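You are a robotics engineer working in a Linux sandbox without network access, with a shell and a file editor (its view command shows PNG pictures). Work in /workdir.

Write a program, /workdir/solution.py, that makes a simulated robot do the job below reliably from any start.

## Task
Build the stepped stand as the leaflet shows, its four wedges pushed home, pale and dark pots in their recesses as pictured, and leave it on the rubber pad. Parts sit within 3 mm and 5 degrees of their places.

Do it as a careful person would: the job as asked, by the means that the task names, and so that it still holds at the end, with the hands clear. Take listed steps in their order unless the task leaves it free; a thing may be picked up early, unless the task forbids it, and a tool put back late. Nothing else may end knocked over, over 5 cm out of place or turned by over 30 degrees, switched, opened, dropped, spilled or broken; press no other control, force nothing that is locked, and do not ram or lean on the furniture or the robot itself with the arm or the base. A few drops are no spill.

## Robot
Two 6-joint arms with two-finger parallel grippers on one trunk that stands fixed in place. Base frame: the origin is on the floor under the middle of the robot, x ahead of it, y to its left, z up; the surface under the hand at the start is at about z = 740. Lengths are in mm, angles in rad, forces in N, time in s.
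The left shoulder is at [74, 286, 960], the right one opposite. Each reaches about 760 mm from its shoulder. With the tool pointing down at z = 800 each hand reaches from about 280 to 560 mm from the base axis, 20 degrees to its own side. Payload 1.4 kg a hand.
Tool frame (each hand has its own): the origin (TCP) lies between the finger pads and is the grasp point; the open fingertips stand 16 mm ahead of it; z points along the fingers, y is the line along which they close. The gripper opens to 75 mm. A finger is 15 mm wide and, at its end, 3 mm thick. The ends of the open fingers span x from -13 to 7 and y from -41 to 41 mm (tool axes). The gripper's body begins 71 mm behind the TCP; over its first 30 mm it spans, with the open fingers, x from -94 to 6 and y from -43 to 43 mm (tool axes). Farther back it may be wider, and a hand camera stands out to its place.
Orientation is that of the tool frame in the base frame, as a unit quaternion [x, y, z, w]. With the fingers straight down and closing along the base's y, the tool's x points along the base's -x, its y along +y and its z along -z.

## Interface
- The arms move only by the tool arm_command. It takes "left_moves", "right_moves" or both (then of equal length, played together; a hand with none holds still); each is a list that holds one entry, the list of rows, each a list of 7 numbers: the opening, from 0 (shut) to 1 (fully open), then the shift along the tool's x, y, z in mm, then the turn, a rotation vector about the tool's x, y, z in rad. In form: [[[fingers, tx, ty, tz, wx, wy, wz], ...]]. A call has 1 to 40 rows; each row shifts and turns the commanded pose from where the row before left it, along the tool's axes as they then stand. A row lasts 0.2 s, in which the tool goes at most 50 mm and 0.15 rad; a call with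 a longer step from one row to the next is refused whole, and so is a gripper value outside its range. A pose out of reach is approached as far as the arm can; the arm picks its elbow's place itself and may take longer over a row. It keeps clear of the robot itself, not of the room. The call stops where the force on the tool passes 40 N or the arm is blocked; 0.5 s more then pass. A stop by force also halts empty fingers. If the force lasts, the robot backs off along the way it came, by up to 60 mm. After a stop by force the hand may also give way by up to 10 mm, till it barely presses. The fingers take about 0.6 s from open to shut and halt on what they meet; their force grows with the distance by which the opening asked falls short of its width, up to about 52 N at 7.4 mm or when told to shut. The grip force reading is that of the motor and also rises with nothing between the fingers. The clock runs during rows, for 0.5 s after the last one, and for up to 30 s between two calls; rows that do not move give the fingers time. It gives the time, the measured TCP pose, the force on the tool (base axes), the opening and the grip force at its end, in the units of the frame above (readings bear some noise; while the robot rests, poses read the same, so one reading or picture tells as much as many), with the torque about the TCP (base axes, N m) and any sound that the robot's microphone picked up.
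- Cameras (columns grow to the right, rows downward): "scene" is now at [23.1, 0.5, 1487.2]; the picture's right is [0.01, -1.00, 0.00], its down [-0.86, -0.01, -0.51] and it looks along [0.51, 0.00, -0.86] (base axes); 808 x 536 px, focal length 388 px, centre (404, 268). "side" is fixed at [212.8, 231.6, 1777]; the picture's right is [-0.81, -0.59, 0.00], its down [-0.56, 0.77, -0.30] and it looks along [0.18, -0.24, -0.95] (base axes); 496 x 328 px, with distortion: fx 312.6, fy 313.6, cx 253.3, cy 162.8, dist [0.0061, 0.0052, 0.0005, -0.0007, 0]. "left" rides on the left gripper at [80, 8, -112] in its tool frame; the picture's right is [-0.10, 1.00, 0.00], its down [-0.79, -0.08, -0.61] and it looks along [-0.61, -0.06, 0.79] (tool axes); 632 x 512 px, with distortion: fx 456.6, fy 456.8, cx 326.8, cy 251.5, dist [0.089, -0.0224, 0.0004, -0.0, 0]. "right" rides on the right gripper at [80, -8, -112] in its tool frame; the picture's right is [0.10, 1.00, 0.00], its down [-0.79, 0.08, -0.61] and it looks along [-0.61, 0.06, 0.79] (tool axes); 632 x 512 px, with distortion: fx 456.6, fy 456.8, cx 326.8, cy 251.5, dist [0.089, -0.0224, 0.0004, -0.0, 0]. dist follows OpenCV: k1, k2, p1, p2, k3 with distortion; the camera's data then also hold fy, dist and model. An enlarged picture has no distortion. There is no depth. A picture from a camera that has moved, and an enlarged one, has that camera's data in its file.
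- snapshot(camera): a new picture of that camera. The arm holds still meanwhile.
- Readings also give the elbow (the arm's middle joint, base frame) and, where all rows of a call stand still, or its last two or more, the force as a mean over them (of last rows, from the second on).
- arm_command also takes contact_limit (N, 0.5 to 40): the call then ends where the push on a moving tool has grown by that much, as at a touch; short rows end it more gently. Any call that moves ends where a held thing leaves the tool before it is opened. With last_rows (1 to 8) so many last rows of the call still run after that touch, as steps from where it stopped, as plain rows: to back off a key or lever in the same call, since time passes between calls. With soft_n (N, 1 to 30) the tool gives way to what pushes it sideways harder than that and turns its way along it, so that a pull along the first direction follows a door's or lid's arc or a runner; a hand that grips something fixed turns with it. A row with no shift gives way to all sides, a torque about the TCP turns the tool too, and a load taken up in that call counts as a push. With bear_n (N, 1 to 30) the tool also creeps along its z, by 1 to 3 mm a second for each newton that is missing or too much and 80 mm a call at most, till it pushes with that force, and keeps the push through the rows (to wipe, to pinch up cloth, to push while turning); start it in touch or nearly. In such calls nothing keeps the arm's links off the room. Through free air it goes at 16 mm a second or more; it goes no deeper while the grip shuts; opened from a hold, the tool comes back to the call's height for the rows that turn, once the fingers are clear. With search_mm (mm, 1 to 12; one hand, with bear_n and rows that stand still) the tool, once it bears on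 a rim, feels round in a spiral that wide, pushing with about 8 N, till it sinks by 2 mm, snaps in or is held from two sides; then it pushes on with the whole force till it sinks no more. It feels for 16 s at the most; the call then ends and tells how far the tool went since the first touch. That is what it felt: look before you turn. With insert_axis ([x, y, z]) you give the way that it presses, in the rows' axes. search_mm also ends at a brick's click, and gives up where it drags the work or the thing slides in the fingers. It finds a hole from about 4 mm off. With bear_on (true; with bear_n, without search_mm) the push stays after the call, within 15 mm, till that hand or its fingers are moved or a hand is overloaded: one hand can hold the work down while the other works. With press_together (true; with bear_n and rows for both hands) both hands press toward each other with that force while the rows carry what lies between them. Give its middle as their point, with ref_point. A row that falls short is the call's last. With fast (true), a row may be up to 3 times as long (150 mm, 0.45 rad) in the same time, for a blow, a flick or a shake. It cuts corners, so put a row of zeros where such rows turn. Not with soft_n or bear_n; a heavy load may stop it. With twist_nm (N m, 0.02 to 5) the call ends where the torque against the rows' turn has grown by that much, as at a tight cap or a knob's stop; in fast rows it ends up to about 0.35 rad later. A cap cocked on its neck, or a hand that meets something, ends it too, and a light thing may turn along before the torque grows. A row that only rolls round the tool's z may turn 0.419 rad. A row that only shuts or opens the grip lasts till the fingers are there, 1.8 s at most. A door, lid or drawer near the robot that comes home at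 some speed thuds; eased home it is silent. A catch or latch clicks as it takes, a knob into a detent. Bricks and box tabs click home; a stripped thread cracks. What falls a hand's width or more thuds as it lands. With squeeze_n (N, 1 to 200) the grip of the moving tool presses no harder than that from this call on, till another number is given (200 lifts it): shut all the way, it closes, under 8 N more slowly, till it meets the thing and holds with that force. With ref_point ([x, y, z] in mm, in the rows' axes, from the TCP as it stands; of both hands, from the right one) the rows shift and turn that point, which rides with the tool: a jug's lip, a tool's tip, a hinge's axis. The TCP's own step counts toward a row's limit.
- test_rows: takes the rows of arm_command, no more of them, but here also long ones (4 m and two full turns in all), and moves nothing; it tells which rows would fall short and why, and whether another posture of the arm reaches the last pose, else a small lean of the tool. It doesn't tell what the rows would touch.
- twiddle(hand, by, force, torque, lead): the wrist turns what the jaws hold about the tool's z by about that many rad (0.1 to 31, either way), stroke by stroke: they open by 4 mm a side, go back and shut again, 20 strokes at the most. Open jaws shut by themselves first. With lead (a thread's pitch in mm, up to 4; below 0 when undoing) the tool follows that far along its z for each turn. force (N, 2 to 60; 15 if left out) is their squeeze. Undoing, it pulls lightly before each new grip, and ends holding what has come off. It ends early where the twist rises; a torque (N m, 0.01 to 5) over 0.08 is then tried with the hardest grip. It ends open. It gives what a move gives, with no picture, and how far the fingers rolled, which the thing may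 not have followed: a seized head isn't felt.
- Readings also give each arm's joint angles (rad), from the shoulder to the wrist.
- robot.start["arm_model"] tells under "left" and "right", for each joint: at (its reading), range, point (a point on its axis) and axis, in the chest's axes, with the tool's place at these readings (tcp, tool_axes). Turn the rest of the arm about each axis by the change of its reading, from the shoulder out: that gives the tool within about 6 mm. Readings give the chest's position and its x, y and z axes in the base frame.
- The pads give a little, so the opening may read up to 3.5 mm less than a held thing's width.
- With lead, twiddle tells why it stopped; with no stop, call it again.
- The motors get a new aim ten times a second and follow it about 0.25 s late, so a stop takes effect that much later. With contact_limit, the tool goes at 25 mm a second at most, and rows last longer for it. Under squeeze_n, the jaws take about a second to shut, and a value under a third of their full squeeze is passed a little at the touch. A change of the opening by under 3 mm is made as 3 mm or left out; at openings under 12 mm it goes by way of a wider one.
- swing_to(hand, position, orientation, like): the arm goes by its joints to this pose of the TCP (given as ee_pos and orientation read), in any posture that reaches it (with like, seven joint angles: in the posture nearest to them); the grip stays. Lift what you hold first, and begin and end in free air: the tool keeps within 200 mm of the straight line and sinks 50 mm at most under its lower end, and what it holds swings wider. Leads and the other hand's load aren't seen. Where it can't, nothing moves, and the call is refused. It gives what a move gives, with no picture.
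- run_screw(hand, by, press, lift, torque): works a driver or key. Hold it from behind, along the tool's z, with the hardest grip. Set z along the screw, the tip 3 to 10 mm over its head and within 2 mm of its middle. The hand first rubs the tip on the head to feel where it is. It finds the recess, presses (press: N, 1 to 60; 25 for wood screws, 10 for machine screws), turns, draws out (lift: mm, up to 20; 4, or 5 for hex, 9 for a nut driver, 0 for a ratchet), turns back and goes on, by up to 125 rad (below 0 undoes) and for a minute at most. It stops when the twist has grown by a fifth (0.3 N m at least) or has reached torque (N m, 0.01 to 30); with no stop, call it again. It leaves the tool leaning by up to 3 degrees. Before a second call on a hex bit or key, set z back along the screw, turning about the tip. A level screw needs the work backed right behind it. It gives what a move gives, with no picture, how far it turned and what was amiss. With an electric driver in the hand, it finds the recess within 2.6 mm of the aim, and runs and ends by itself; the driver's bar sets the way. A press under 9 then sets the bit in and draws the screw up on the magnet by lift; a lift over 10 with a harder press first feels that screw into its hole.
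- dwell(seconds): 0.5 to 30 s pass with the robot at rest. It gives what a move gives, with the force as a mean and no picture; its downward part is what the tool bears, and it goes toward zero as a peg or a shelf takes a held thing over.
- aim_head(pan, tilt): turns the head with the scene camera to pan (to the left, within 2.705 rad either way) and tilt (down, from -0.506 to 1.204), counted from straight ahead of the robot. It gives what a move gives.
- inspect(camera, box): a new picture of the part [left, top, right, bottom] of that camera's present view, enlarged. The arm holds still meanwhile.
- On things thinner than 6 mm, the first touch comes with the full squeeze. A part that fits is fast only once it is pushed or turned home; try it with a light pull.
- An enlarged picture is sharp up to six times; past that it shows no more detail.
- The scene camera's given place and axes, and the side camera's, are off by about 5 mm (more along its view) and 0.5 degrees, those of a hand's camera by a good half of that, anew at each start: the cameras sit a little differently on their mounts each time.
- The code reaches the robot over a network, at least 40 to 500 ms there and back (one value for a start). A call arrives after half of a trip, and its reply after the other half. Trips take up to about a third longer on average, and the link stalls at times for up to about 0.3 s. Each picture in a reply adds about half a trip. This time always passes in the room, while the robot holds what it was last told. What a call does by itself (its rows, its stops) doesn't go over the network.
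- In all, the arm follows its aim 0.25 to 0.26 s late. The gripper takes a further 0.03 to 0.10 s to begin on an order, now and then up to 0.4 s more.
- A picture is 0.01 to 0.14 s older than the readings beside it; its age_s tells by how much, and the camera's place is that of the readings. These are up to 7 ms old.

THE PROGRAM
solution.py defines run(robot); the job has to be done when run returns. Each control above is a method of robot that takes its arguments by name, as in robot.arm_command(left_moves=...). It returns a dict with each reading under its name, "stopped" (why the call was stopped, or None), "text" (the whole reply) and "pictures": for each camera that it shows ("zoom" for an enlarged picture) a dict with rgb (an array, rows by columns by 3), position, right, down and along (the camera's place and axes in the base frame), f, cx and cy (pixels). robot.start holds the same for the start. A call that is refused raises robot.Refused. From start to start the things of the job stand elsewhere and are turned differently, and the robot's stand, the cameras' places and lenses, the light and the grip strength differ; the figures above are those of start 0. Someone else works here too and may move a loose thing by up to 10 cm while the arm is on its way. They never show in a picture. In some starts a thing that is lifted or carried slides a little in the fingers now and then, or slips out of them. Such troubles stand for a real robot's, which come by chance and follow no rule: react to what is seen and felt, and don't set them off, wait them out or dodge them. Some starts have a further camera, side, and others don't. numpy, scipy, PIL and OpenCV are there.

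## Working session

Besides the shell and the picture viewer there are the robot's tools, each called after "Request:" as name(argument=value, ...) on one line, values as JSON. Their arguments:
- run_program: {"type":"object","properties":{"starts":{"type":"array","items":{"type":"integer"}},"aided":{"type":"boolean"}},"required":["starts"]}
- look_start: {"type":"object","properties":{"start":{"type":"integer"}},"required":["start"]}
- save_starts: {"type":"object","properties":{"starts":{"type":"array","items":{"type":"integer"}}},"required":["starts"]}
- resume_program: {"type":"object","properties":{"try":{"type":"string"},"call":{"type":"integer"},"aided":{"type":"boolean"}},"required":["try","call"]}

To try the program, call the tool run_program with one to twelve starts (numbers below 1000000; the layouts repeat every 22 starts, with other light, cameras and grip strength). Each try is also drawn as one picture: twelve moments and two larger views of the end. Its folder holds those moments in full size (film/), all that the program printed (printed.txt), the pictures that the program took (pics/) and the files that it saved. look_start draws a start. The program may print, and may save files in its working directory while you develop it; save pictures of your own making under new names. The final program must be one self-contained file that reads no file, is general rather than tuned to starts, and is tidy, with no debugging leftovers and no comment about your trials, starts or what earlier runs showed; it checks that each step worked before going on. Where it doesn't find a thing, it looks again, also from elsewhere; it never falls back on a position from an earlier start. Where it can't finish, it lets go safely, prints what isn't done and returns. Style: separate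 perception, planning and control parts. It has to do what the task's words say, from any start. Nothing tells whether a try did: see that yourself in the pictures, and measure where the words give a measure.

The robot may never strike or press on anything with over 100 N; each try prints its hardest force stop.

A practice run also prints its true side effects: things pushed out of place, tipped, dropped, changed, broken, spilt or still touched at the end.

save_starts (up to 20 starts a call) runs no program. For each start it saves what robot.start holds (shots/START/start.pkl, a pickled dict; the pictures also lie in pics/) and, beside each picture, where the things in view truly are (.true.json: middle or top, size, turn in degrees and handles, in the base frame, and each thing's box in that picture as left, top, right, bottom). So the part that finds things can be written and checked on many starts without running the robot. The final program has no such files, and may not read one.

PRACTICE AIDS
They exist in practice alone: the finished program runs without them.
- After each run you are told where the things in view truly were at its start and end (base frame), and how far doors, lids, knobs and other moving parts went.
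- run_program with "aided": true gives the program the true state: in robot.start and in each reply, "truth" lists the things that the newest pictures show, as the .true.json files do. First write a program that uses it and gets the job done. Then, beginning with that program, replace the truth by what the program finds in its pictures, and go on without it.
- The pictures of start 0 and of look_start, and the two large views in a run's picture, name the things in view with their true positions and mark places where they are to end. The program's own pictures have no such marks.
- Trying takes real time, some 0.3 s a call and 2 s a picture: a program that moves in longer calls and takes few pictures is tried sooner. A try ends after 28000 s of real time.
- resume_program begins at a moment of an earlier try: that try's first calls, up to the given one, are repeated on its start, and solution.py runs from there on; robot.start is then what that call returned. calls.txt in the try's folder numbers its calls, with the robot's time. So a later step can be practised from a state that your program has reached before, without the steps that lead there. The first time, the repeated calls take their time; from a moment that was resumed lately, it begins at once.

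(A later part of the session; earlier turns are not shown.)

View /tmp/a.jpg

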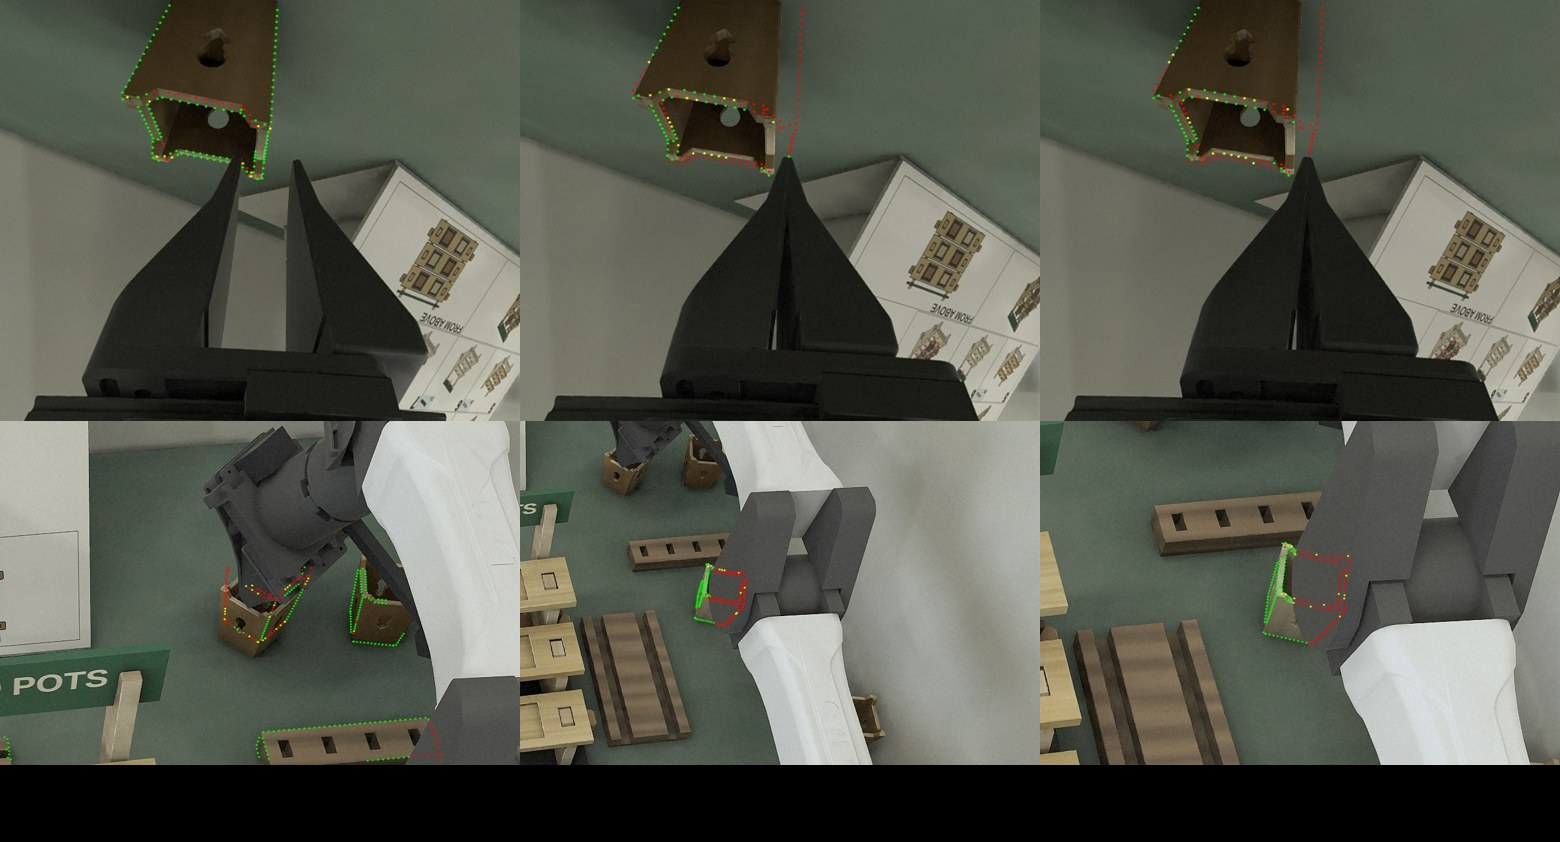

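```bash
cd /workdir; cat src/j_job.py
```

```text
# ---------------------------------------------------------------- the job

SCOOP = 12.0


class Job:
    """The leaflet's steps."""

    def __init__(self, robot):
        self.rig, self.world = Rig(robot), World()
        self.eyes = Eyes(self.rig, self.world)
        self.frame = Frame(self.world, self.eyes)
        self.hands = Hands(self.rig, self.world, self.eyes)
        self.scout = Scout(self.hands, self.frame)
        self.porter = Porter(self.hands, self.frame, self.scout)
        self.left, self.right = self.rig.arms
        self.pale = []

    # -- the frame

    def hold(self, arm, board, later=(), doubt=spread((1, 1, 0.2), (1.5, 0.1, 0.5))):
        """Gets hold of a board where it stands."""
        if arm.held is not board:
            self.hands.seize(arm, board, board_grasps(), doubt, later)

    def stand_board(self, arm, board, T):
        """Stands a board on the pad, and keeps hold of it."""
        hands = self.hands
        if arm.held is not board:
            self.hold(arm, board, [T], spread((2, 1, 0.1), (2, 0.1, 0.5)))
            hands.lift(arm, 30)
        hands.carry(arm, lambda: shifted(T, Z * 14), lambda: hands.measure(arm, scene=board.at(BOARD.corners)))
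        hands.bring(arm, shifted(T, Z * 3))
        arm.load = None
        arm.glide([hands.tool_for(arm, shifted(T, -Z * 3))], 0.1)

    def first_board(self):
        self.stand_board(self.right, self.frame.boards[0], self.frame.base.T @ pose(-Y * BOARD_Y))

    def stretcher(self, x):
        """The left hand pushes a stretcher through a mortise of the board that the right hand holds."""
        hands, arm, board = self.hands, self.left, self.frame.boards[0]
        tip = -Y * TENON_END

        def place(depth, up=1.0, droop=3.0):
            return board.T @ in_mortise(x, depth, up, droop)

        def measure():
            board.doubt, board.surprise = spread(0.3, 0.15), spread(1.5, 0.7)
            hands.measure(arm, [board], corners_of([board, part]))

        self.hold(self.right, board)
        later = [place(-20, 0), place(TENON, 0)]
        self.scout.review(STRETCHER)
        part = self.porter.fetch(arm, self.world.loose(STRETCHER), stretcher_grasps(), later)
        hands.carry(arm, lambda: place(-20, 4), measure)
        joint = Joint(place, 16, Z, (1.1, 2.4), tip, -board.T[:3, 1], push=(3, 3), enough=2)
        hands.insert(arm, joint, measure)
        for beyond in (3, 7, 12):
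            arm.glide([hands.tool_for(arm, place(TENON + beyond, 0.3))], 0.15)
            measure()
            self.note("home", joint.depth(part), arm.force)
            if joint.depth(part) > TENON - 1.5:
                break
        arm.glide([hands.tool_for(arm, place(TENON + 2, 0, DROOP))], 0.15)
        measure()
        self.note("lowered", apply(inv(board.T), part.at(tip)), arm.force)
        hands.let_go(arm)
        self.world.placed.append(part)

    def second_board(self):
        if self.right.held is self.frame.boards[0]:
            self.hands.let_go(self.right)
        self.hands.park(self.left)
        self.stand_board(self.right, self.frame.boards[1], self.frame.base.T @ pose(Y * (TENON_END + 15)))
        self.hands.let_go(self.right)
        self.frame.stretchers = sorted(self.world.of(STRETCHER), key=lambda b: b.T[0, 3])

    def raise_tenons(self):
        """Tilts the first board back until the stretchers' free ends are higher than the second board's mortises."""
        hands, arm, first, stretchers = self.hands, self.right, self.frame.boards[0], self.frame.stretchers
        for part, x in zip(stretchers, MORTISE_X):
            part.parent, part.local = first, in_mortise(x, TENON, 0, DROOP)
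        upright, tilt = standing(first.T), 5.0
        for _ in range(6):
            T = turned(upright, upright[:3, 0] * math.radians(tilt), apply(upright, -6 * Y))
            arm.glide([hands.tool_for(arm, shifted(T, -4 * Z))], 0.15)
            self.frame.measure_tenons(arm)
            short = PAD_Z + 31 - self.frame.tenon_ends()[:, 2].mean()
            self.note("tilt", tilt, P6(first.T), short, *[P6(p.local) for p in stretchers], TRUE("stretcher"))
            if short < 1.5:
                return
            tilt += min(4.5, short / 3.3)
        raise Trouble("the stretchers' ends don't rise")

    def thread_on(self):
        """The second board leans back, reaches under the tenons' ends with its mortises' lower edges, scoops them up
        and straightens over them."""
        hands, arm, second = self.hands, self.left, self.frame.boards[1]
        edges = np.array([(x, -6, MORTISE_Z - 7) for x in MORTISE_X])
        edge = edges.mean(0)

        def level():
            ends = self.frame.tenon_ends()
            along = unit((ends[1] - ends[0]) * (1, 1, 0))
            return pose(ends.mean(0), np.array([along, np.cross(Z, along), Z]).T)

        def place(depth, up, lean, frame=None):
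            return (level() if frame is None else frame) @ pose((0, -depth, up), rot(X * -math.radians(lean))) @ pose(-edge)

        def depths():
            return -apply(inv(level()), second.at(edges))[:, 1]

        self.hold(self.right, self.frame.boards[0])
        leaning = second.T @ pose(Z * 6, rot(X * -math.radians(SCOOP)))
        self.hold(arm, second, [self.frame.base.T @ pose(Y * BOARD_Y), leaning])
        self.raise_tenons()
        arm.bear()
        arm.glide([shifted(arm.tool.T, Z * 8)], 0.3)
        for reach in (1.9, 1.9, 1.2, 2.6, 1.9, 1.2, 2.6):
            hands.bring(arm, place(-5, -3.5, SCOOP), edge, 2.0)
            self.frame.measure_tenons(arm)
            for _ in range(5):
                hands.bring(arm, place(reach, -3.5, SCOOP), edge, 0.7)
                self.frame.measure_tenons(arm)
                miss = apply(inv(place(reach, -3.5, SCOOP)), second.at(edge)) - edge
                self.note("reach", depths(), miss)
                if np.abs(depths() - reach).max() < 0.8 and np.abs(miss).max() < 1.6:
                    break
            frame = level()
            arm.glide([hands.tool_for(arm, place(*stage, frame)) for stage in
                       ((reach, 3.5, SCOOP), (5, 3.5, SCOOP / 2), (10, 2.5, 0), (16, 1.5, -1))], 0.1)
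            self.frame.measure_tenons(arm, 0.5)
            self.note("scooped", depths(), arm.force, TRUE("stretcher"), TRUE("board"))
            if depths().min() > 8:
                return
            arm.glide([hands.tool_for(arm, place(-6, 1.5, 0, frame))], 0.15)
            for part, x in zip(self.frame.stretchers, MORTISE_X):
                part.local = in_mortise(x, TENON, 0, DROOP)
        raise Trouble("the second board does not go onto the tenons")

    def close_frame(self):
        """Both hands push the boards home against the stretchers' shoulders."""
        hands, left, right = self.hands, self.left, self.right
        (first, second), stretchers = self.frame.boards, self.frame.stretchers
        left.glide([shifted(left.tool.T, -10 * first.T[:3, 1])], 0.15)
        upright = standing(first.T)
        right.glide([hands.tool_for(right, shifted(upright, -4 * Z))], 0.15)
        for part, x in zip(stretchers, MORTISE_X):
            part.local = in_mortise(x, TENON, 0, -0.5)
        for beyond in (3, 7, 11, 15, 19):
            left.glide([hands.tool_for(left, upright @ pose((0, 2 * BOARD_Y - beyond, 1.5)))], 0.15)
            self.frame.measure_tenons(left, 0.5)
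            gape = self.frame.spans(MORTISE_X, MORTISE_Z).max()
            self.note("spans", beyond, gape, P6(inv(first.T) @ second.T), left.force)
            if beyond > 7 and gape < 0.7:
                break
        if gape > 3:
            raise Trouble("the frame does not close")
        middle = between(first.T, second.T, 0.5)
        hands.let_go(left)
        hands.let_go(right)
        hands.park(left)
        hands.park(right)
        self.frame.base.T = standing(middle)
        self.frame.watch()

    def strain_boards(self, press, turn, goal=None):
        """Both hands take the boards so far inward of their places and turn their tops outward by so many degrees; on
        the way they may carry the frame to a goal."""
        hands, arms, start = self.hands, (self.right, self.left), self.frame.base.T
        goal = start if goal is None else goal
        way = np.abs(apply(goal - start, FRAME.corners)).max()
        try:
            for arm, board, place in zip(arms, self.frame.boards, FRAME_PLACES):
                self.hold(arm, board, [goal @ pose(place)])
            for share, arm in itertools.product(np.linspace(0, 1, 4 + int(way / 5))[1:], arms):
                base = shifted(between(start, goal, share), Z * 7 * (way > 0 and share < 1))
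                outward = rot(X * -arm.sign * math.radians(share * turn))
                joint = pose((0, arm.sign * (BOARD_Y - share * press), MORTISE_Z), outward)
                arm.glide([hands.tool_for(arm, base @ joint @ pose(-Z * MORTISE_Z))], 0.15)
        finally:
            for arm in arms:
                if arm.held:
                    hands.let_go(arm)
        self.frame.base.T = goal
        self.hands.make_way()
        self.frame.watch()

    def centre_frame(self):
        """Looks at the frame and, if it has been pushed well aside or too far to reach, takes it back to its place."""
        self.hands.make_way()
        self.frame.watch()
        goal, base = self.world.site(), self.frame.base.T
        astray = np.abs(apply(goal - base, FRAME.corners)).max() > 32 or base[0, 3] > max(goal[0, 3], FARTHEST_SITE) + 4
        if astray and not self.rig.holder():
            self.strain_boards(2, 0, goal)

    def square_frame(self):
        """Sets boards upright that the wedges have left leaning together, too close for the shelves."""
        self.centre_frame()
        for turn in (1.2, 2.4, 3.6):
            self.note("narrow", self.frame.spans(STEP_X, STEP_Z))
            if (self.frame.spans(STEP_X, STEP_Z) > (-0.9, -1.6, -2.4)).all():
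                return
            self.strain_boards(0, turn)

    # -- wedges, shelves, sign and pots

    def leave(self, arm, joint, bearer, depth=None, way=Z * HOVER):
        """Lets a part go, at home or at the given depth, and makes sure that it sits in its joint."""
        part = arm.held
        self.hands.let_go(arm, bearer, way)
        part.T = joint.path(joint.home if depth is None else depth)
        part.doubt, part.surprise = spread(1, 0.7), spread(3, 4)
        seen = self.eyes.look(arm, [part, *self.frame.slacken()[:1]], [], corners_of([part]), [part], 0.25)
        self.note("left", part.name, bool(seen), joint.depth(part), P6(inv(joint.path(joint.home)) @ part.T), TRUE(part.name))
        if not seen and self.eyes.misses(self.eyes.scene_view(corners_of([part])), part, 0.3):
            part.attach(None)
            raise Lost(part)
        if not joint.seats(part):
            raise Trouble("the %s does not sit in its place" % part.name)
        self.world.placed.append(part)

    def wedge(self, side, index):
        """Drives a wedge into the slot at one side of a stretcher."""
        hands, stretcher, arm = self.hands, self.frame.stretchers[index], self.left if side > 0 else self.right

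        def gape():
            return max(0, *self.frame.spans(MORTISE_X[index], (MORTISE_Z, STEP_Z[0])))

        def hover():
            return shifted(joint.path(-14), (4 + gape()) * joint.aside)

        def measure():
            hands.measure(arm, self.frame.slacken(), apply(joint.path(0), 2 * WEDGE.corners))

        self.centre_frame()
        self.scout.review(POT)
        part = max(self.world.loose(WEDGE), key=lambda b: (bool(b.parent), b.T[1, 3]))
        for press in (4, 8):
            self.note("gape", gape())
            if gape() > 4 and not part.parent:
                self.strain_boards(press, 0)
        mouth, joint = wedge_joints(stretcher, side)
        grasps = blind_wedge_grasps() if (side, index) == (-1, 1) else wedge_grasps()
        if part.parent is self.frame.base:
            part.T = joint.path(joint.depth(part))
            hands.seize(arm, part, grasps, spread(0.7, (0.5, 2, 0.5)), ignore=[stretcher])
        else:
            self.porter.fetch(arm, [part], grasps, [hover(), shifted(joint.path(WEDGE_HOME), gape() * joint.aside)],
                              self.world.of(WEDGE_HOLDER) + [stretcher], spread((1, 1, 0.1), 1.5))
            hands.carry(arm, hover, measure)
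            try:
                hands.insert(arm, mouth, measure)
            except Trouble:
                self.frame.watch()
                if not mouth.holds(part):
                    raise
        with contextlib.suppress(Trouble):    # once the slot holds the wedge, drawing it out would lift the frame
            for vigour, lack in ((1.0, 0.3), (1.4, 0.8), (1.8, 1.8), (2.2, 0)):
                hands.drive(arm, joint, vigour=vigour)
                measure()
                self.note("driven", joint.depth(part), joint.miss(part), TRUE(part.name))
                if joint.depth(part) > WEDGE_HOME - lack or np.linalg.norm(joint.miss(part)) > 5.5:
                    break
        self.leave(arm, joint, self.frame.base, min(joint.depth(part), WEDGE_HOME + 3), Z * 25 + Y * side * 10)

    def shelf_arm(self, poses):
        """The left arm, unless it would barely reach a shelf's poses and the right one can have the shelf raked to it."""
        part = self.world.loose(SHELF)[0]
        spot = pose((self.world.pad.T[0, 3] - 100, *part.T[1:3, 3]), part.T[:3, :3])

        def slack(arm):
            grasp = self.porter.spannable(spot, arm, part, shelf_grasps(arm.sign), poses(arm))
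            return min(arm.slack(T @ grasp.closed) for T in poses(arm)) if grasp else -1.0

        if len(self.world.loose(SHELF)) > 1 or slack(self.left) > AMPLE_SLACK:
            return self.left
        self.hands.make_way()
        return max(self.rig.arms, key=slack)

    def shelf(self, level):
        """Lays a shelf over the tabs of one step."""
        hands, x, z = self.hands, STEP_X[level], STEP_Z[level] + 10
        if level == 0 and not self.rig.holder():
            self.square_frame()
        self.scout.review(SHELF)
        first, second = end_joints(self.frame, x, z, (0.9, 3.0), rock=(2.8, 0.7))

        def poses(arm):
            return [self.frame.bridge(x - 6, z, (-14, -10)[::arm.sign]), first.path(-5), second.path(10)]

        def measure():
            hands.measure(arm, self.frame.slacken()[:3], corners_of([arm.held]))

        arm = self.rig.holder() or self.shelf_arm(poses)
        self.porter.fetch(arm, self.world.loose(SHELF), shelf_grasps(arm.sign), poses(arm))
        hands.carry(arm, lambda: poses(arm)[0], measure)
        hands.insert(arm, first, measure)
        hands.insert(arm, second, measure)
        self.leave(arm, second, self.frame.base)

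    def sign(self):
        """Lowers the sign through the posts' forks until its notches sit on them."""
        hands, part = self.hands, self.world.of(SIGN)[0]
        self.hands.make_way()
        self.frame.watch()
        joints = forks, first, second = fork_joint(self.frame), *end_joints(self.frame, POST_X, SLOT_Z, (1.0, 3), enough=2)
        if self.frame.base.T[0, 3] > FARTHEST_SITE - 15:    # the slots' play gives the hand some more reach
            for joint in joints:
                joint.tilt(Y * math.radians(-3), Z * 19)

        def measure():
            hands.measure(arm, self.frame.slacken()[:3], corners_of([part]))

        def fitness(arm):
            grasp = hands.choose(arm, part, sign_grasps(arm.sign), later)
            if not grasp:
                return -np.inf
            return grasp.merit + 2 * arm.sign + 200 * min(AMPLE_SLACK, *(arm.slack(T @ grasp.closed) for T in later))

        later = [forks.path(-12), first.path(-5), second.path(NOTCH_DEPTH)]
        arm = self.rig.holder() or max(self.rig.arms, key=fitness)
        self.porter.fetch(arm, [part], sign_grasps(arm.sign), later, doubt=spread((1, 3, 0.1), (0.1, 2, 0.5)))
        hands.carry(arm, lambda: forks.path(-12), measure)
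        self.eyes.place_lengthwise(part)
        for joint in joints:
            hands.insert(arm, joint, measure)
        self.leave(arm, second, self.frame.base)
        hands.park(arm)

    def sort_pots(self):
        """Tells the three pale pots from the dark ones."""
        self.scout.review(POT)
        pots = self.world.of(POT)
        view = self.eyes.scene_view(corners_of(pots))
        pots.sort(key=lambda part: np.median(self.eyes.colours(view, part).mean(1)))
        self.note("shades", *[np.median(self.eyes.colours(view, part).mean(1)) for part in pots])
        self.pale = pots[3:]

    def pot(self, level, side):
        """Sets a pot of the leaflet's colour into one recess."""
        hands, arm = self.hands, self.right
        shelf = sorted(self.world.of(SHELF), key=lambda b: b.T[2, 3])[level]
        joint = recess_joint(self.frame, shelf, side)
        later = [joint.path(-10), joint.path(joint.home)]

        def measure():
            hands.measure(arm, self.frame.slacken()[:1])

        self.hands.make_way()
        self.frame.watch()
        self.scout.review(POT)
        pots = [part for part in self.world.loose(POT) if (part in self.pale) == (PALE_SIDE[level] == side)]
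        self.porter.fetch(arm, pots, pot_grasps(), later)
        hands.carry(arm, lambda: joint.path(-12) @ pose(-4 * X), measure)
        hands.insert(arm, joint, measure)
        self.leave(arm, joint, shelf)

    def inspect(self):
        """Looks the finished stand over."""
        self.hands.make_way()
        self.frame.watch()
        view = self.eyes.scene_view(corners_of(self.frame.parts() + self.world.placed))
        amiss = [part.name for part in self.world.placed if self.eyes.misses(view, part, 0.3)]
        if amiss:
            raise Trouble("not to be seen in place: " + ", ".join(amiss))

    # -- the whole

    def steps(self):
        """The steps in the leaflet's order, each after the name of what it does."""
        return [("finding the kit", step) for step in (self.scout.start_up, self.scout.survey, self.scout.warm_up)] \
            + [("the first board", self.first_board)] \
            + [("the stretchers", self.stretcher, x) for x in MORTISE_X[::-1]] \
            + [("the second board", step) for step in (self.second_board, self.thread_on, self.close_frame)] \
            + [("the wedges", self.scout.find_wedges)] \
            + [("the wedges", self.wedge, side, index) for index in (0, 1) for side in (-1, 1)] \
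            + [("the shelves", self.shelf, level) for level in range(3)] \
            + [("the sign", self.sign), ("the pots", self.sort_pots)] \
            + [("the pots", self.pot, level, side) for level in range(3) for side in (1, -1)] \
            + [("the last check", self.inspect)]

    def attempt(self, step, *arguments):
        """Does a step; after a mishap, finds what went astray or backs off, and does it again."""
        mishap = None
        for _ in range(5):
            try:
                if mishap:
                    self.recover(mishap)
                return step(*arguments)
            except (Trouble, ValueError) as trouble:
                self.note("TROUBLE", trouble, *([P6(trouble.part.T), TRUE(trouble.part.name)] if isinstance(trouble, Lost) else []))
                mishap = trouble
        raise mishap

    def recover(self, mishap):
        """Backs off, measures the frame afresh, finds what was lost and stands up what has fallen."""
        part = mishap.part if isinstance(mishap, Lost) else None
        for arm in self.rig.arms:
            if part and arm.held is part:
                self.hands.forget(arm)
        if self.world.pad:
            for arm in self.rig.arms:
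                if not (arm.held and arm.held.shape is BOARD):
                    self.hands.withdraw(arm)
            self.hands.make_way()
        if self.frame.closed():
            self.frame.watch()
        if part and not self.scout.find(part):
            raise Lost(part)
        self.note("found", part and P6(part.T))
        for part in self.world.loose(POT, WEDGE):
            if not part.parent:
                self.porter.stand_up(part)

    def give_up(self, reason, undone):
        """Says what is left to do, frees the hands and takes them clear."""
        print("Stopped: %s. Not done: %s." % (reason, ", ".join(dict.fromkeys(undone))))
        for arm in self.rig.arms:
            with contextlib.suppress(Trouble, ValueError):
                if arm.held:
                    self.hands.lay_aside(arm)
                if self.world.pad:
                    self.hands.park(arm)

    def run(self):
        steps = self.steps()
        for index, (_, *step) in enumerate(steps):
            try:
                self.attempt(*step)
            except Exception as trouble:
                return self.give_up(trouble, [name for name, *_ in steps[index:]])
        print("The stand is built.")


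def run(robot):
    Job(robot).run()
```

```bash
cd /workdir; cat src/h_arm.py
```

```text
# ---------------------------------------------------------------- control

class Lost(Trouble):
    """A part is not where it was, on the table or in a hand."""

    def __init__(self, part):
        super().__init__("the %s went astray" % part.name)
        self.part = part


class Rig:
    """The link to the robot; every reply brings both arms up to date."""

    def __init__(self, robot):
        self.robot = robot
        self.arms = self.left, self.right = Arm(self, "left"), Arm(self, "right")

    def call(self, name, **arguments):
        try:
            reply = getattr(self.robot, name)(**arguments)
        except self.robot.Refused as refusal:
            raise Trouble(str(refusal))
        for arm in self.arms:
            arm.take_in(reply)
        return reply

    def holder(self):
        """An arm that holds something, or None."""
        return next((arm for arm in self.arms if arm.held), None)

    def picture(self, camera, box=None):
        reply = self.robot.snapshot(camera=camera) if box is None else self.robot.inspect(camera=camera, box=box)
        return next(iter(reply["pictures"].values()))


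class Arm:
    """One arm. Poses given to it and told by it are true poses in the room, not readings."""

    STIFFNESS = np.array([80.0, 80, 80, 10, 10, 10]) * 1000
    WRIST_GIVE = 0.003    # the turn of the hand that no reading shows, for each newton across its fingers
    own_berth = 6.0       # the room that the hand leaves to the robot itself; it grows whenever the robot asks for more

    def __init__(self, rig, side):
        start = rig.robot.start
        self.rig, self.side, self.sign = rig, side, 1 if side == "left" else -1
        self.kin = Kinematics(start["arm_model"][side], np.array(start["chest position"]))
        self.calibration = Calibration(self.kin, self.kin.inverse(hand_pose((400, 150 * self.sign, 820), X)))
        self.tool = Body("hand", palm_shape(self.sign), np.eye(4))
        self.tool.surprise = spread(3.5, 0.6)
        self.fingers = [Body("finger", shape, np.eye(4), self.tool) for shape in FINGERS]
        self.link_solids = link_solids(self.kin)
        self.links = [Body("link", shape, T) for shape, T in self.link_solids]
        self.held = self.grasp = self.grip_width = self.source = self.effort = self.load = None
        self.take_in(start)
        self.camera = Body("camera", None, inv(self.read) @ camera_pose(start["pictures"][side]), self.tool,
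                           spread((3, 3, 5), 0.35))
        self.aim, self.order = self.read, min(self.opening, STROKE)
        self.lead, self.sense, self.friction = np.zeros(6), np.zeros(6), np.array([2.5, 3.5, 2, 2.5, 3, 3.5]) / 1000

    def take_in(self, reply):
        self.angles = reply[self.side + "_joint angles"]
        self.q = np.array(self.angles)[[0, 1, 3, 4, 5, 6]]
        told = pose(reply[self.side + "_ee_pos"], Rotation.from_quat(reply[self.side + "_orientation"]).as_matrix())
        self.read = between(told, self.kin.forward(self.q), 0.5)
        self.opening = reply[self.side + "_opening"]
        self.force = np.array(reply[self.side + "_ft_force"])
        self.calibration.follow(self.q, self.read)
        self.refresh()

    def refresh(self):
        self.tool.T = self.calibration.true_pose()
        for finger, (_, T) in zip(self.fingers, finger_poses(self.opening)):
            finger.local = T
        for link, frame, (_, T) in zip(self.links, self.kin.frames(self.q)[1:], self.link_solids):
            link.T = frame @ T

    def bodies(self):
        return [self.tool] + self.fingers + self.links

    def posture(self, T):
        return self.calibration.posture_for(T)

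    def slack(self, T):
        return self.kin.slack(self.posture(T))

    def solids(self, T, q, opening):
        """The shapes of the hand and the links, their poses and their berths, with the tool at a pose in a posture."""
        frames = self.kin.frames(q)[1:]
        return [(shape, T @ local, 0) for shape, local in finger_poses(opening)] + [(self.tool.shape, T, 4)] \
            + [(shape, frame @ local, 6) for frame, (shape, local) in zip(frames, self.link_solids)]

    def _send(self, aims, **options):
        """Plays rows through the given aims."""
        rows = []
        for aim in aims:
            d, w = gap(self.aim, aim)
            n = 1 + int(max(np.linalg.norm(d) / 48, np.linalg.norm(w) / 0.145))
            for i in range(n):
                step = inv(between(self.aim, aim, i / n)) @ between(self.aim, aim, (i + 1) / n)
                rows.append([self.order / STROKE, *map(float, step[:3, 3]), *map(float, rotvec(step))])
            self.aim = aim
        for i in range(0, len(rows), 40):
            reply = self.rig.call("arm_command", **{self.side + "_moves": [rows[i:i + 40]]}, **options)
            stopped = reply["stopped"] or "out of reach" in reply["text"] and "out of reach"
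            if stopped:
                self.aim, self.lead = self.read, np.zeros(6)
                self.own_berth += 4 * ("robot's body" in reply["text"])
                if not reply["stopped"]:
                    self._aim_at_rest()
                break
        for arm in self.rig.arms:
            if arm.held and (arm.opening < arm.grip_width - 3 or arm is self and "left the tool" in reply["text"]):
                raise Lost(arm.held)
        return stopped

    def _aim_at_rest(self):
        """Sets the motors' aim, which is not known after rows that fell short, to where the tool is."""
        self.rig.call("swing_to", hand=self.side, position=self.aim[:3, 3].tolist(), like=list(self.angles),
                      orientation=Rotation.from_matrix(self.aim[:3, :3]).as_quat().tolist())

    def play(self, poses, efforts=None):
        """Sends the tool through poses, one to a row, and each with its own effort if these are given; tells why it was
        stopped, if it was."""
        postures = [self.posture(T) for T in poses]
        if any(q is None for q in postures):
            raise Trouble("a place is out of reach")
        aims = []
        for before, q, self.effort in zip([self.q] + postures, postures, efforts or [self.effort] * len(poses)):
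            self.sense = np.clip(self.sense + (q - before) / 0.003, -1, 1)
            aims.append(self.kin.forward(q + self.lead + self.friction * self.sense + self._strain(q)))
        return self._send(aims)

    def _strain(self, q):
        """How far the soft joints must be asked beyond a posture to bear the load and to exert the effort there, each
        a force and the point of the tool at which it acts."""
        wrench = np.zeros(6)
        for force, point in filter(None, (self.load, self.effort)):
            wrench += np.r_[force, np.cross(self.kin.forward(q)[:3, :3] @ point, force)]
        return self.kin.jacobian(q).T @ wrench / self.STIFFNESS

    def bear(self):
        """Takes the held part's weight."""
        weight, centre = self.held.shape.heft
        self.load = weight * Z, apply(self.held.local, centre)

    def glide(self, waypoints, pace=1.0):
        """Goes along straight lines through the waypoints, gently at their ends."""
        poses, A = [], self.tool.T
        for B in waypoints:
            d, w = gap(A, B)
            n = math.ceil(max(np.linalg.norm(d) / 26, np.linalg.norm(w) / 0.085) / pace + 0.6)
            poses += [between(A, B, 0.5 - 0.5 * math.cos(math.pi * i / n)) for i in range(1, n + 1)]
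            A = B
        stopped = self.play(poses + [A] * 2)
        if stopped:
            raise Trouble("the %s arm was stopped: %s" % (self.side, stopped))

    def swing(self, T):
        """Goes to a pose with all joints turning evenly, so that none comes to its end on the way."""
        turn = self.posture(T) - self.q
        shares = 0.5 - 0.5 * np.cos(np.linspace(0, math.pi, 5 + int(np.abs(turn).max() / 0.06)))
        self.play([self.kin.forward(self.q + s * turn) for s in shares[1:]] + [T] * 2)

    def correct(self, T):
        """Learns from how the tool has missed the pose that it was sent to."""
        weights = np.array([1, 1, 1, 120, 120, 120])
        miss = np.linalg.lstsq(self.kin.jacobian(self.q) * weights[:, None], np.concatenate(gap(self.tool.T, T)) * weights,
                               rcond=0.02)[0]
        self.lead = self.lead + 0.6 * miss * min(1, 0.04 / np.abs(miss).max())
        self.lead *= min(1, 0.05 / np.abs(self.lead).max())

    def settle(self, T, within=0.8, point=(0, 0, 0), tries=3):
        """Works off what friction and load leave between the tool, at a point of it, and a pose; never by force."""
        for _ in range(tries):
            miss = apply(T, point) - self.tool.at(point)
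            if np.linalg.norm(miss) < within and np.linalg.norm(gap(self.tool.T, T)[1]) < 0.012 * within:
                return
            if np.linalg.norm(miss) > 6 and self.force @ unit(miss) < -10:
                self.relax()
                raise Trouble("the %s arm has met something" % self.side)
            self.correct(T)
            self.play([T] * 3)

    def move(self, T, within=0.8, point=(0, 0, 0), pace=0.5):
        self.glide([T], pace)
        self.settle(T, within, point)

    def retreat(self, way, slack=0.08, pace=0.5):
        """Shifts the tool, drawing it back along its fingers instead as far as the reach demands."""
        back = -np.linalg.norm(way) * self.tool.T[:3, 2]
        poses = [shifted(self.tool.T, (1 - share) * way + share * back) for share in (0, 0.25, 0.5, 0.75, 1)]
        self.glide([next((T for T in poses if self.slack(T) > slack), max(poses, key=self.slack))], pace)

    def sink(self, height):
        """Goes down by so much, or until it touches."""
        self._send([shifted(self.aim, -Z * height)], contact_limit=6)

    def set_fingers(self, width):
        self.order = float(np.clip(width, 0, STROKE))
        self._send([self.aim])

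    def relax(self):
        """Lets the tool stop pressing on anything."""
        self.sense, self.lead, self.effort, self.load = np.zeros(6), 0.5 * self.lead, None, None
        self.play([self.tool.T] * 2)
```

```bash
cd /workdir; cat src/f_eyes.py
```

```text
# ---------------------------------------------------------------- perception: the room as the cameras show it

class Trouble(Exception):
    """A step did not work out."""


ON_TABLE = spread((2.5, 2.5, 0.02), (0.02, 0.02, 2.0))
FIXED = spread(0.05, 0.01)
FARTHEST_SITE = 440.0


def fallen(T):
    return T[2, 2] < 0.7


def lying(shape):
    """The poses of a pot or a wedge that lies on a side on the plane z = 0, with its top towards +x."""
    turns = [rot(Y * math.radians(83.8))] if shape is POT else \
        [rot(Y * math.pi / 2) @ rot(Z * math.pi / 2), rot(Y * math.radians(90 - WEDGE_TAPER))]
    return [pose(-Z * (shape.solids @ R[2]).min(), R) for R in turns]


def resting_poses(shape, level=TABLE_Z):
    """How a part may rest on a level, and the turns about the vertical that tell those poses apart."""
    upright, half = pose(Z * (level - shape.low[2])), 180 // len(shape.symmetries)
    if shape in (POT, WEDGE):
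        return [(upright, range(-half, half, 5))] + [(shifted(T, Z * level), range(-180, 180, 5)) for T in lying(shape)]
    return [(upright, range(-half, half, 2))]


def resting_doubt(shape, T):
    """How well the pose of a part that rests on a level surface is known at first sight. A wedge's foot isn't flat."""
    if fallen(T):
        return along(spread((2.5, 2.5, 0.7), (1, 1, 3)), T)
    return ON_TABLE + (shape is WEDGE) * spread(0.2, (0.3, 3.5, 1))


def camera_pose(picture):
    u, _, vt = np.linalg.svd(np.array([picture["right"], picture["down"], picture["along"]], float).T)
    return pose(picture["position"], u @ vt)


def corners_of(bodies):
    return np.vstack([b.at(b.shape.corners) for b in bodies])


def bedded(shape, T, beds):
    """A pose on the table, raised and tilted as far as the flat bodies under it demand."""
    points, middle = apply(T, shape.outline), apply(T, shape.middle)
    eye = middle + 1e5 * Z
    short = eye[2] - first_hits(eye, points, beds)[0] - points[:, 2]
    if short.max() < 1:
        return T
    levers = np.c_[(points - middle)[:, :2], np.ones(len(points))]
    a, b, rise = linprog(Z, -levers, -np.maximum(short, TABLE_Z - points[:, 2]), bounds=[(-0.15, 0.15)] * 2 + [(0, None)]).x
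    return shifted(turned(T, np.array([b, -a, 0]), middle), Z * rise)


class World:
    """The bodies that have been seen, and the fences round what is only to be kept clear of."""

    def __init__(self):
        self.fixtures, self.parts, self.placed, self.fences = [], [], [], []
        self.pad = None
        self.trunk = Body("trunk", Shape([block((-80, 150), (-405, 405), (600, 893))]), np.eye(4))

    def things(self):
        return self.fixtures + self.parts

    def of(self, shape):
        return [b for b in self.things() if b.shape is shape]

    def loose(self, *shapes):
        return [b for shape in shapes for b in self.of(shape) if b not in self.placed]

    def around(self, low, high):
        """A rectangle given from the pad's middle."""
        return self.pad.T[:2, 3] + low, self.pad.T[:2, 3] + high

    def site(self):
        """The stand's place: on a far pad at its near edge, for the arms' reach."""
        return self.pad.T @ pose((np.clip(FARTHEST_SITE - self.pad.T[0, 3], -18, -10), -14, 0))

    def flat_parts(self):
        return [b for b in self.parts if corners_of([b])[:, 2].max() < TABLE_Z + 15]

    def set_pad(self, T):
        self.pad = Body("pad", PAD, T, doubt=FIXED)
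        self.fixtures = [self.pad, Body("table", TABLE, np.eye(4), self.pad)]
        self.fences = [Body("fence", Shape([solid]), np.eye(4), self.pad) for solid in (
            block((-400, 520), (-480, -443), (-40, 700)), block((510, 550), (-450, 700), (-40, 700)),
            block((-170, 520), (395, 560), (-40, 40)), block((-170, 520), (550, 700), (-40, 220)))]
        self.fences.append(self.trunk)


class Eyes:
    """Takes pictures, finds the parts in them and keeps their poses up to date."""

    def __init__(self, rig, world):
        self.rig, self.world = rig, world
        self.head = self.wide = None
        self.absent = []

    def face(self, point):
        """Turns the head to a place on the table."""
        self.rig.call("aim_head", pan=math.atan2(point[1], point[0]), tilt=1.04)
        picture = self.rig.picture("scene")
        self.head = Body("head", None, camera_pose(picture), doubt=spread((5, 5, 8), 0.5))
        self.wide = View(picture, self.head)

    def scene_view(self, points):
        """The scene camera's picture, enlarged round some points."""
        pixels = self.wide.project(points)[0]
        low, high = pixels.min(0) - 4, pixels.max(0) + 4
        half = max(((high - low) / self.wide.size).max(), 1 / 6) * self.wide.size / 2
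        half = np.minimum(half, self.wide.size / 2)
        middle = np.clip((low + high) / 2, half, self.wide.size - half)
        return View(self.rig.picture("scene", [int(v) for v in (*(middle - half), *(middle + half))]), self.head)

    def hand_view(self, arm):
        return View(self.rig.picture(arm.side), arm.camera)

    def tiles(self, low, high):
        """Enlarged views that cover a rectangle of the table."""
        xs, ys = (np.linspace(a, b, 1 + math.ceil((b - a) / size)) for a, b, size in zip(low, high, (300, 400)))
        return [self.scene_view(block(x, y, (TABLE_Z, TABLE_Z + 60))) for x in zip(xs, xs[1:]) for y in zip(ys, ys[1:])]

    def fit(self, views, seen, free):
        room = self.world.things() + [b for b in seen if b not in self.world.things() and b.shape.tint != DARK]
        fingers = [f for arm in self.rig.arms for f in arm.fingers]
        screens = [b for arm in self.rig.arms for b in arm.links + [arm.tool]] + [self.world.trunk]
        return Fit(views, seen, free, room + fingers, screens).solve()

    def wary_fit(self, views, seen, free):
        """A fit that takes the bodies to be undisturbed, but for those that the pictures show clearly better elsewhere,
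        none of them worse, and, with those, the first."""
        doubts = [b.doubt for b in free]

        def trial(disturbed):
            for body, doubt, share in zip(free, doubts, disturbed):
                body.doubt = doubt + max(0.005, share) * body.surprise
            fit = self.fit(views, seen, free)
            fit.undo()
            for body, doubt in zip(free, doubts):
                body.doubt = doubt
            return fit

        def gains(fit, view=None):
            before, after = (np.array([f.support(body, view) for body in (None, *free)]) for f in (calm, fit))
            return (after - before)[:, 1] * (np.minimum(before, after)[:, 0] >= 10)

        def unharmed(fit):
            return np.min([gains(fit, view) for view in views], 0)[2:] > -0.1

        calm, wide = trial([0] * len(free)), trial([1] * len(free))
        best, better = calm, gains(wide)
        if better.max() > 0.12 and better.sum() > 0.1:
            disturbed = (better[2:] > 0.05) & unharmed(wide)
            best = wide if disturbed.all() else trial([1, *disturbed])
            while not unharmed(best)[disturbed].all():
                disturbed &= unharmed(best)
                best = trial([1, *disturbed])
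        best.redo()
        return best

    def place_lengthwise(self, part):
        """Finds where a long plain part is along its length, which only its ends tell."""
        view, start, doubt = self.scene_view(corners_of([part])), part.local, part.doubt

        def trial(shift):
            part.local, part.doubt = start @ pose(Y * shift), spread(1.0, 0.3)
            fit = self.fit([view], [part], [part])
            return fit.support()[1] - 0.005 * abs(shift), shift + fit.state[1]

        shift = max(map(trial, range(-12, 13, 2)))[1]
        part.local, part.doubt = start @ pose(Y * shift), doubt + spread((0, 1, 0), 0)

    @staticmethod
    def confirms(fit, body, least=0.5, points=12, view=None):
        count, strength = fit.support(body, view)
        return count >= points and strength >= least

    @staticmethod
    def refutes(fit, body, faintest, points=40):
        count, strength = fit.support(body)
        return count >= points and strength < faintest

    def search(self, views, low, high, name, shape, rest, turns, count=1, least=0.65, beds=()):
        """Up to so many new bodies of one shape in a rectangle of the table; they may rest on the beds."""
        found, failures, others = [], 0, self.world.things() if shape in (*LOOSE, WEDGE) else self.world.parts
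        if count <= 0:
            return found
        apart = max(15, 0.6 * np.ptp(apply(rest, shape.corners), axis=0)[:2].min())
        for score, T in Overhead(views, low, high).candidates(shape, rest, np.radians(turns), count + 14, apart):
            body = Body(name, shape, bedded(shape, T, beds), doubt=resting_doubt(shape, T))
            if len(found) == count or score < 0.25 or failures > 4:
                break
            if any(overlap(body, other) > (13 if shape is POT else 5) for other in others + found):
                continue
            fit = self.fit(views, [body], [body])
            if self.confirms(fit, body, least, 25) and (shape is not WEDGE or self.dark_red(views, body)):
                fit.keep()
                found.append(body)
            else:
                failures += 1
        return found

    def calibrate_head(self, views):
        """Sets the scene camera's pose by the pad and the parts that lie or stand about it."""
        parts = self.world.parts
        for _ in range(2):
            self.head.doubt = spread((5, 5, 8), 0.5)
            for part in parts:
                part.doubt = ON_TABLE
            self.fit(views, [self.world.pad] + parts, [self.head] + parts).keep()

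    def calibrate_hand(self, arm, pictures):
        """Sets a hand camera's pose by its own fingers, seen at several openings."""
        camera = Body("camera", None, arm.camera.local, doubt=arm.camera.doubt)
        for picture, opening in pictures:
            fingers = [Body("finger", shape, T) for shape, T in finger_poses(opening)]
            fit = Fit([View(picture, camera)], fingers, [camera], fingers).solve()
            if fit.support()[1] < 0.5:
                fit.undo()
            else:
                fit.keep()
                camera.doubt = 2 * camera.doubt
        arm.camera.local = camera.local

    def look(self, arm, free=(), need=None, scene=None, expect=(), faintest=0.45):
        """Measures the hand and some bodies against all that the hand's camera sees, and the scene camera round the
        given points. Gives the fit if the bodies needed were seen and the expected ones not missed; if not, nothing is
        changed."""
        views = [self.hand_view(arm)] + ([] if scene is None else [self.scene_view(scene)])
        near = [b for b in self.world.things() if b.shape is not TABLE and b.shape is not LEAFLET
                and np.linalg.norm(b.at(b.shape.middle) - arm.tool.at(50 * Z)) < 310]
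        arm.tool.doubt = arm.calibration.tool_doubt()
        fit = self.wary_fit(views, near, [arm.tool, *free])
        count, strength = fit.support(view=views[0])
        good = count >= 25 and strength >= min(0.5, faintest + 0.1) \
            and not any(self.refutes(fit, b, faintest) for b in expect) \
            and all(self.confirms(fit, b) for b in (free if need is None else need))
        self.absent = [b for b in near if b.shape in LOOSE and not b.parent and self.refutes(fit, b, 0.2)]
        if good:
            fit.keep()
            seen = arm.tool.T
            arm.calibration.learn(seen, arm.tool.doubt)
        else:
            fit.undo()
        arm.refresh()
        return fit if good else None

    def check(self, bodies, least=0.5):
        """Measures some bodies with the scene camera alone; tells whether they were there."""
        fit = self.wary_fit([self.scene_view(corners_of(bodies))], bodies, bodies)
        good = all(self.confirms(fit, b, least, 25) for b in bodies)
        if good:
            fit.keep()
        else:
            fit.undo()
        return good

    def misses(self, view, body, faintest=0.5):
        """Whether a view has a clear sight of a body's place and doesn't show it there."""
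        doubt, body.doubt = body.doubt, 0.5 * resting_doubt(body.shape, body.T)
        fit = self.fit([view], [body], [body])
        fit.undo()
        body.doubt = doubt
        return self.refutes(fit, body, faintest, 25)

    def colours(self, view, body):
        """The tones that a view has at some points of a body that nothing hides."""
        inside = np.random.default_rng(0).uniform(0.8 * body.shape.low, 0.8 * body.shape.high, (300, 3))
        points, room = body.at(inside), [body] + self.world.things() + [b for arm in self.rig.arms for b in arm.bodies()]
        points = points[view.shows(points) & (first_hits(view.camera.T[:3, 3], points, room)[1] == 0)]
        return view.sample(view.tones, view.project(points)[0][None])[0] if len(points) else np.zeros((0, 3))

    def dark_red(self, views, body):
        tones, view = max(((self.colours(view, body), view) for view in views), key=lambda pair: len(pair[0]))
        light = np.percentile(view.tones.mean(2), 90)
        return len(tones) > 100 and np.median(tones @ WARMTH) > 0.24 and np.median(tones.mean(1)) < light - 0.5
```

```bash
cd /workdir; cat tools/replay.py | head -70; cat src/b_kin.py | sed -n 1,200p
```

```text
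"""Feeds a run's recorded replies to the present code, from one of its saved states on."""
from dev import *
import os
class End(Exception): pass
class Replay:
    def __init__(s, run, call):
        s.dir='/workdir/runs/'+run; s.log=[]
        with open(s.dir+'/replies.pkl','rb') as f:
            while f.peek(1): s.log.append(pickle.load(f))
        files=sorted((p for p in glob.glob(s.dir+'/pics/*.png') if not os.path.basename(p).startswith('000')),key=lambda p:int(os.path.basename(p).split('_')[0]))
        for (n,name,r),p in zip([l for l in s.log if l[2]['pictures']][::-1],files[::-1]): r['file']=p
        s.log=[l for l in s.log if l[0]>call]; s.n=call; s.job=None; s.until=10**6
    def next(s,name):
        while s.log and s.log[0][0]<=s.until:
            if name=='arm_command' and s.log[0][1]!=name and s.last: return s.last
            s.n,kind,r=s.log.pop(0)
            if not r['pictures']: s.last=r
            if kind==name:
                for p in r['pictures'].values(): p['rgb']=cv2.imread(r['file'])[...,::-1].copy()
                return r
            if not r['pictures']:
                for a in s.job.rig.arms: a.take_in(r)
        raise End()
    last=None
    class Refused(Exception): pass
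    def arm_command(s,**k): return s.next('arm_command')
    def aim_head(s,**k): return s.next('aim_head')
    def snapshot(s,camera): return s.next(camera)
    def inspect(s,camera,box): return s.next(camera)
import builtins; builtins.TRUE=lambda w:''
def replay(run,call,until=10**6,verbose=True):
    r=Replay(run,call); r.until=until; r.job=job=load_state(r.dir+'/state_%d.pkl'%call,r)
    if verbose: Job.note=Hands.note=Frame.note=lambda self,*a:print(r.n,*[('%.2f'%v if isinstance(v,float) else v) for v in a])
    return job
def say(fit): print('  '+' '.join('%d/%.2f'%fit.support(view=v) for v in fit.views[:3]),'|','; '.join('%s %d/%.2f d%s %s'%(b.name,*fit.support(b),d[:3],np.degrees(d[3:])) for b,d in list(zip(fit.free,fit.state.reshape(-1,6)))[:3]))
np.set_printoptions(precision=1)


# ---------------------------------------------------------------- the arms' kinematics

class Kinematics:
    """Closed-form kinematics of one arm: a yaw joint, three pitch joints and a two-joint wrist."""

    def __init__(self, model, chest):
        keep = [0, 1, 3, 4, 5, 6]
        self.at = np.array(model["at"])[keep]
        self.limits = np.array(model["range"])[keep]
        self.points = np.array(model["point"])[keep] + chest
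        self.axes = np.array([unit(model["axis"][i]) for i in keep])
        u, _, vt = np.linalg.svd(np.array(model["tool_axes"]).T)
        self.home = pose(np.array(model["tcp"]) + chest, u @ vt)
        p, a = self.points, self.axes
        wrist = p[4] + a[4] * ((p[5] - p[4]) @ a[4])
        self.wrist_in_tool = apply(inv(self.home), wrist)
        self.base = p[0]
        out = np.cross(a[1], Z)
        self.shoulder = np.array([(p[1] - p[0]) @ out, p[1][2]])
        self.lengths = [np.linalg.norm(v) for v in (p[2] - p[1], p[3] - p[2], wrist - p[3])]
        self.bend = math.atan2((p[3] - p[2]) @ out, (p[3] - p[2])[2]) - self.at[1] - self.at[2]
        self.signs = np.sign([a[0][2], a[4] @ out, -a[5] @ self.home[:3, 2]])

    def frames(self, q):
        """The motion of each link from the model's posture to posture q."""
        T, result = np.eye(4), []
        for p, a, angle in zip(self.points, self.axes, np.asarray(q) - self.at):
            R = rot(a * angle)
            T = T @ pose(p - R @ p, R)
            result.append(T)
        return result

    def forward(self, q):
        return self.frames(q)[-1] @ self.home

    def jacobian(self, q):
        frames = self.frames(q)
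        tcp = (frames[-1] @ self.home)[:3, 3]
        axes = np.array([T[:3, :3] @ a for T, a in zip(frames, self.axes)])
        places = np.array([apply(T, p) for T, p in zip(frames, self.points)])
        return np.vstack([np.cross(axes, tcp - places).T, axes.T])

    def inverse(self, T):
        """Joint angles for a tool pose, or None where it is too far or too near."""
        wrist = apply(T, self.wrist_in_tool)
        dx, dy = wrist[:2] - self.base[:2]
        heading = math.atan2(dy, dx)
        out = np.array([math.cos(heading), math.sin(heading), 0.0])
        side = np.array([-out[1], out[0], 0.0])
        z = T[:3, 2]
        pitch = math.atan2(z @ out, z[2]) % (2 * math.pi)
        upper, fore, drop = self.lengths
        r = math.hypot(dx, dy) - self.shoulder[0] - drop * math.sin(pitch)
        h = wrist[2] - self.shoulder[1] - drop * math.cos(pitch)
        c = (r * r + h * h - upper ** 2 - fore ** 2) / (2 * upper * fore)
        if abs(c) >= 1:
            return None
        elbow = math.acos(c)
        q2 = math.atan2(r, h) - math.atan2(fore * math.sin(elbow), upper + fore * c)
        q3 = elbow - self.bend
        swing = math.asin(max(-1.0, min(1.0, z @ side)))
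        back = math.cos(pitch) * out - math.sin(pitch) * Z
        roll = math.atan2(np.cross(back, T[:3, 0]) @ z, back @ T[:3, 0])
        return np.array([self.signs[0] * heading, q2, q3, pitch - q2 - q3,
                         math.pi / 2 + self.signs[1] * swing, -self.signs[2] * roll])

    def slack(self, q):
        """How far, in rad, a posture keeps from the joints' ends; below 0 if there is none."""
        if q is None:
            return -1.0
        straight = 0.35 * (q[2] + self.bend - 0.1)
        return float(min((q - self.limits[:, 0]).min(), (self.limits[:, 1] - q).min(), straight))


class Calibration:
    """What lies between an arm's readings and its true tool pose, learnt from what the hand's camera sees.

    The state holds a shift and a turn of the base, the joints' offsets, a shift of the tool, and a local rest that
    fades as the arm moves on."""

    BACKLASH = 0.002
    LOCAL = np.array([0.7] * 3 + [0.0028] * 3)

    def __init__(self, kinematics, usual):
        self.kin = kinematics
        self.state = np.zeros(21)
        self.state[7] = 0.008
        spreads = np.r_[5.0, 5.0, 3.0, 0.006, 0.006, 0.01, 0.009, 0.012, 0.016, 0.035, 0.03, 0.045, [2.0] * 3, self.LOCAL]
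        mix = np.eye(21)
        mix[:3, 8:12] = -kinematics.jacobian(usual)[:3, 2:]
        self.doubt = (mix * spreads ** 2) @ mix.T
        self.drift = self.doubt / 4000
        self.play = 0.0
        self.q = self.read = None

    def follow(self, q, read):
        """Takes in a new reading."""
        if self.q is not None:
            self.play = float(np.clip(self.play - (q[0] - self.q[0]), -self.BACKLASH, self.BACKLASH))
            d, w = gap(self.read, read)
            way = np.linalg.norm(d) / 80 + np.linalg.norm(w) / 0.4
            fade = np.r_[np.ones(15), [math.exp(-way - 0.1) if way else 1.0] * 6]
            self.state *= fade
            self.doubt *= np.outer(fade, fade)
            self.doubt += np.diag((1 - fade ** 2) * np.r_[np.zeros(15), self.LOCAL ** 2]) + min(way, 1) * self.drift
        self.q, self.read = q, read

    def _parts(self):
        x, base = self.state, self.kin.base
        offsets = x[6:12] + np.eye(6)[0] * self.play
        return shifted(turned(np.eye(4), x[3:6], base), x[:3]), offsets, pose(x[12:15] + x[15:18], rot(x[18:]))

    def true_pose(self):
        base, offsets, tool = self._parts()
        return base @ self.kin.forward(self.q + offsets) @ inv(self.kin.forward(self.q)) @ self.read @ tool

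    def posture_for(self, T):
        """The joint readings at which the tool truly has this pose, or None."""
        base, offsets, tool = self._parts()
        q = self.kin.inverse(inv(base) @ T @ inv(tool))
        return None if q is None else q - offsets

    def _sensitivity(self):
        back = block_diag(*[self.read[:3, :3].T] * 2)
        base = np.block([[np.eye(3), -skew(self.read[:3, 3] - self.kin.base)], [np.zeros((3, 3)), np.eye(3)]])
        return np.hstack([back @ base, back @ self.kin.jacobian(self.q), np.eye(6)[:, :3], np.eye(6)])

    def tool_doubt(self):
        A = self._sensitivity()
        return A @ self.doubt @ A.T

    def learn(self, seen, doubt):
        """Takes in where a fit, begun from true_pose and tool_doubt, has put the tool, and its remaining doubt."""
        def error():
            T = inv(self.true_pose()) @ seen
            return np.r_[T[:3, 3], rotvec(T)]

        self.doubt *= np.clip(error() @ np.linalg.solve(self.tool_doubt(), error()) / 12, 1, 3)
        A, before = self._sensitivity(), self.tool_doubt()
        gain = self.doubt @ A.T @ np.linalg.inv(before)
        for _ in range(2):
            self.state += gain @ error()
        self.doubt -= gain @ (before - doubt) @ gain.T
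```

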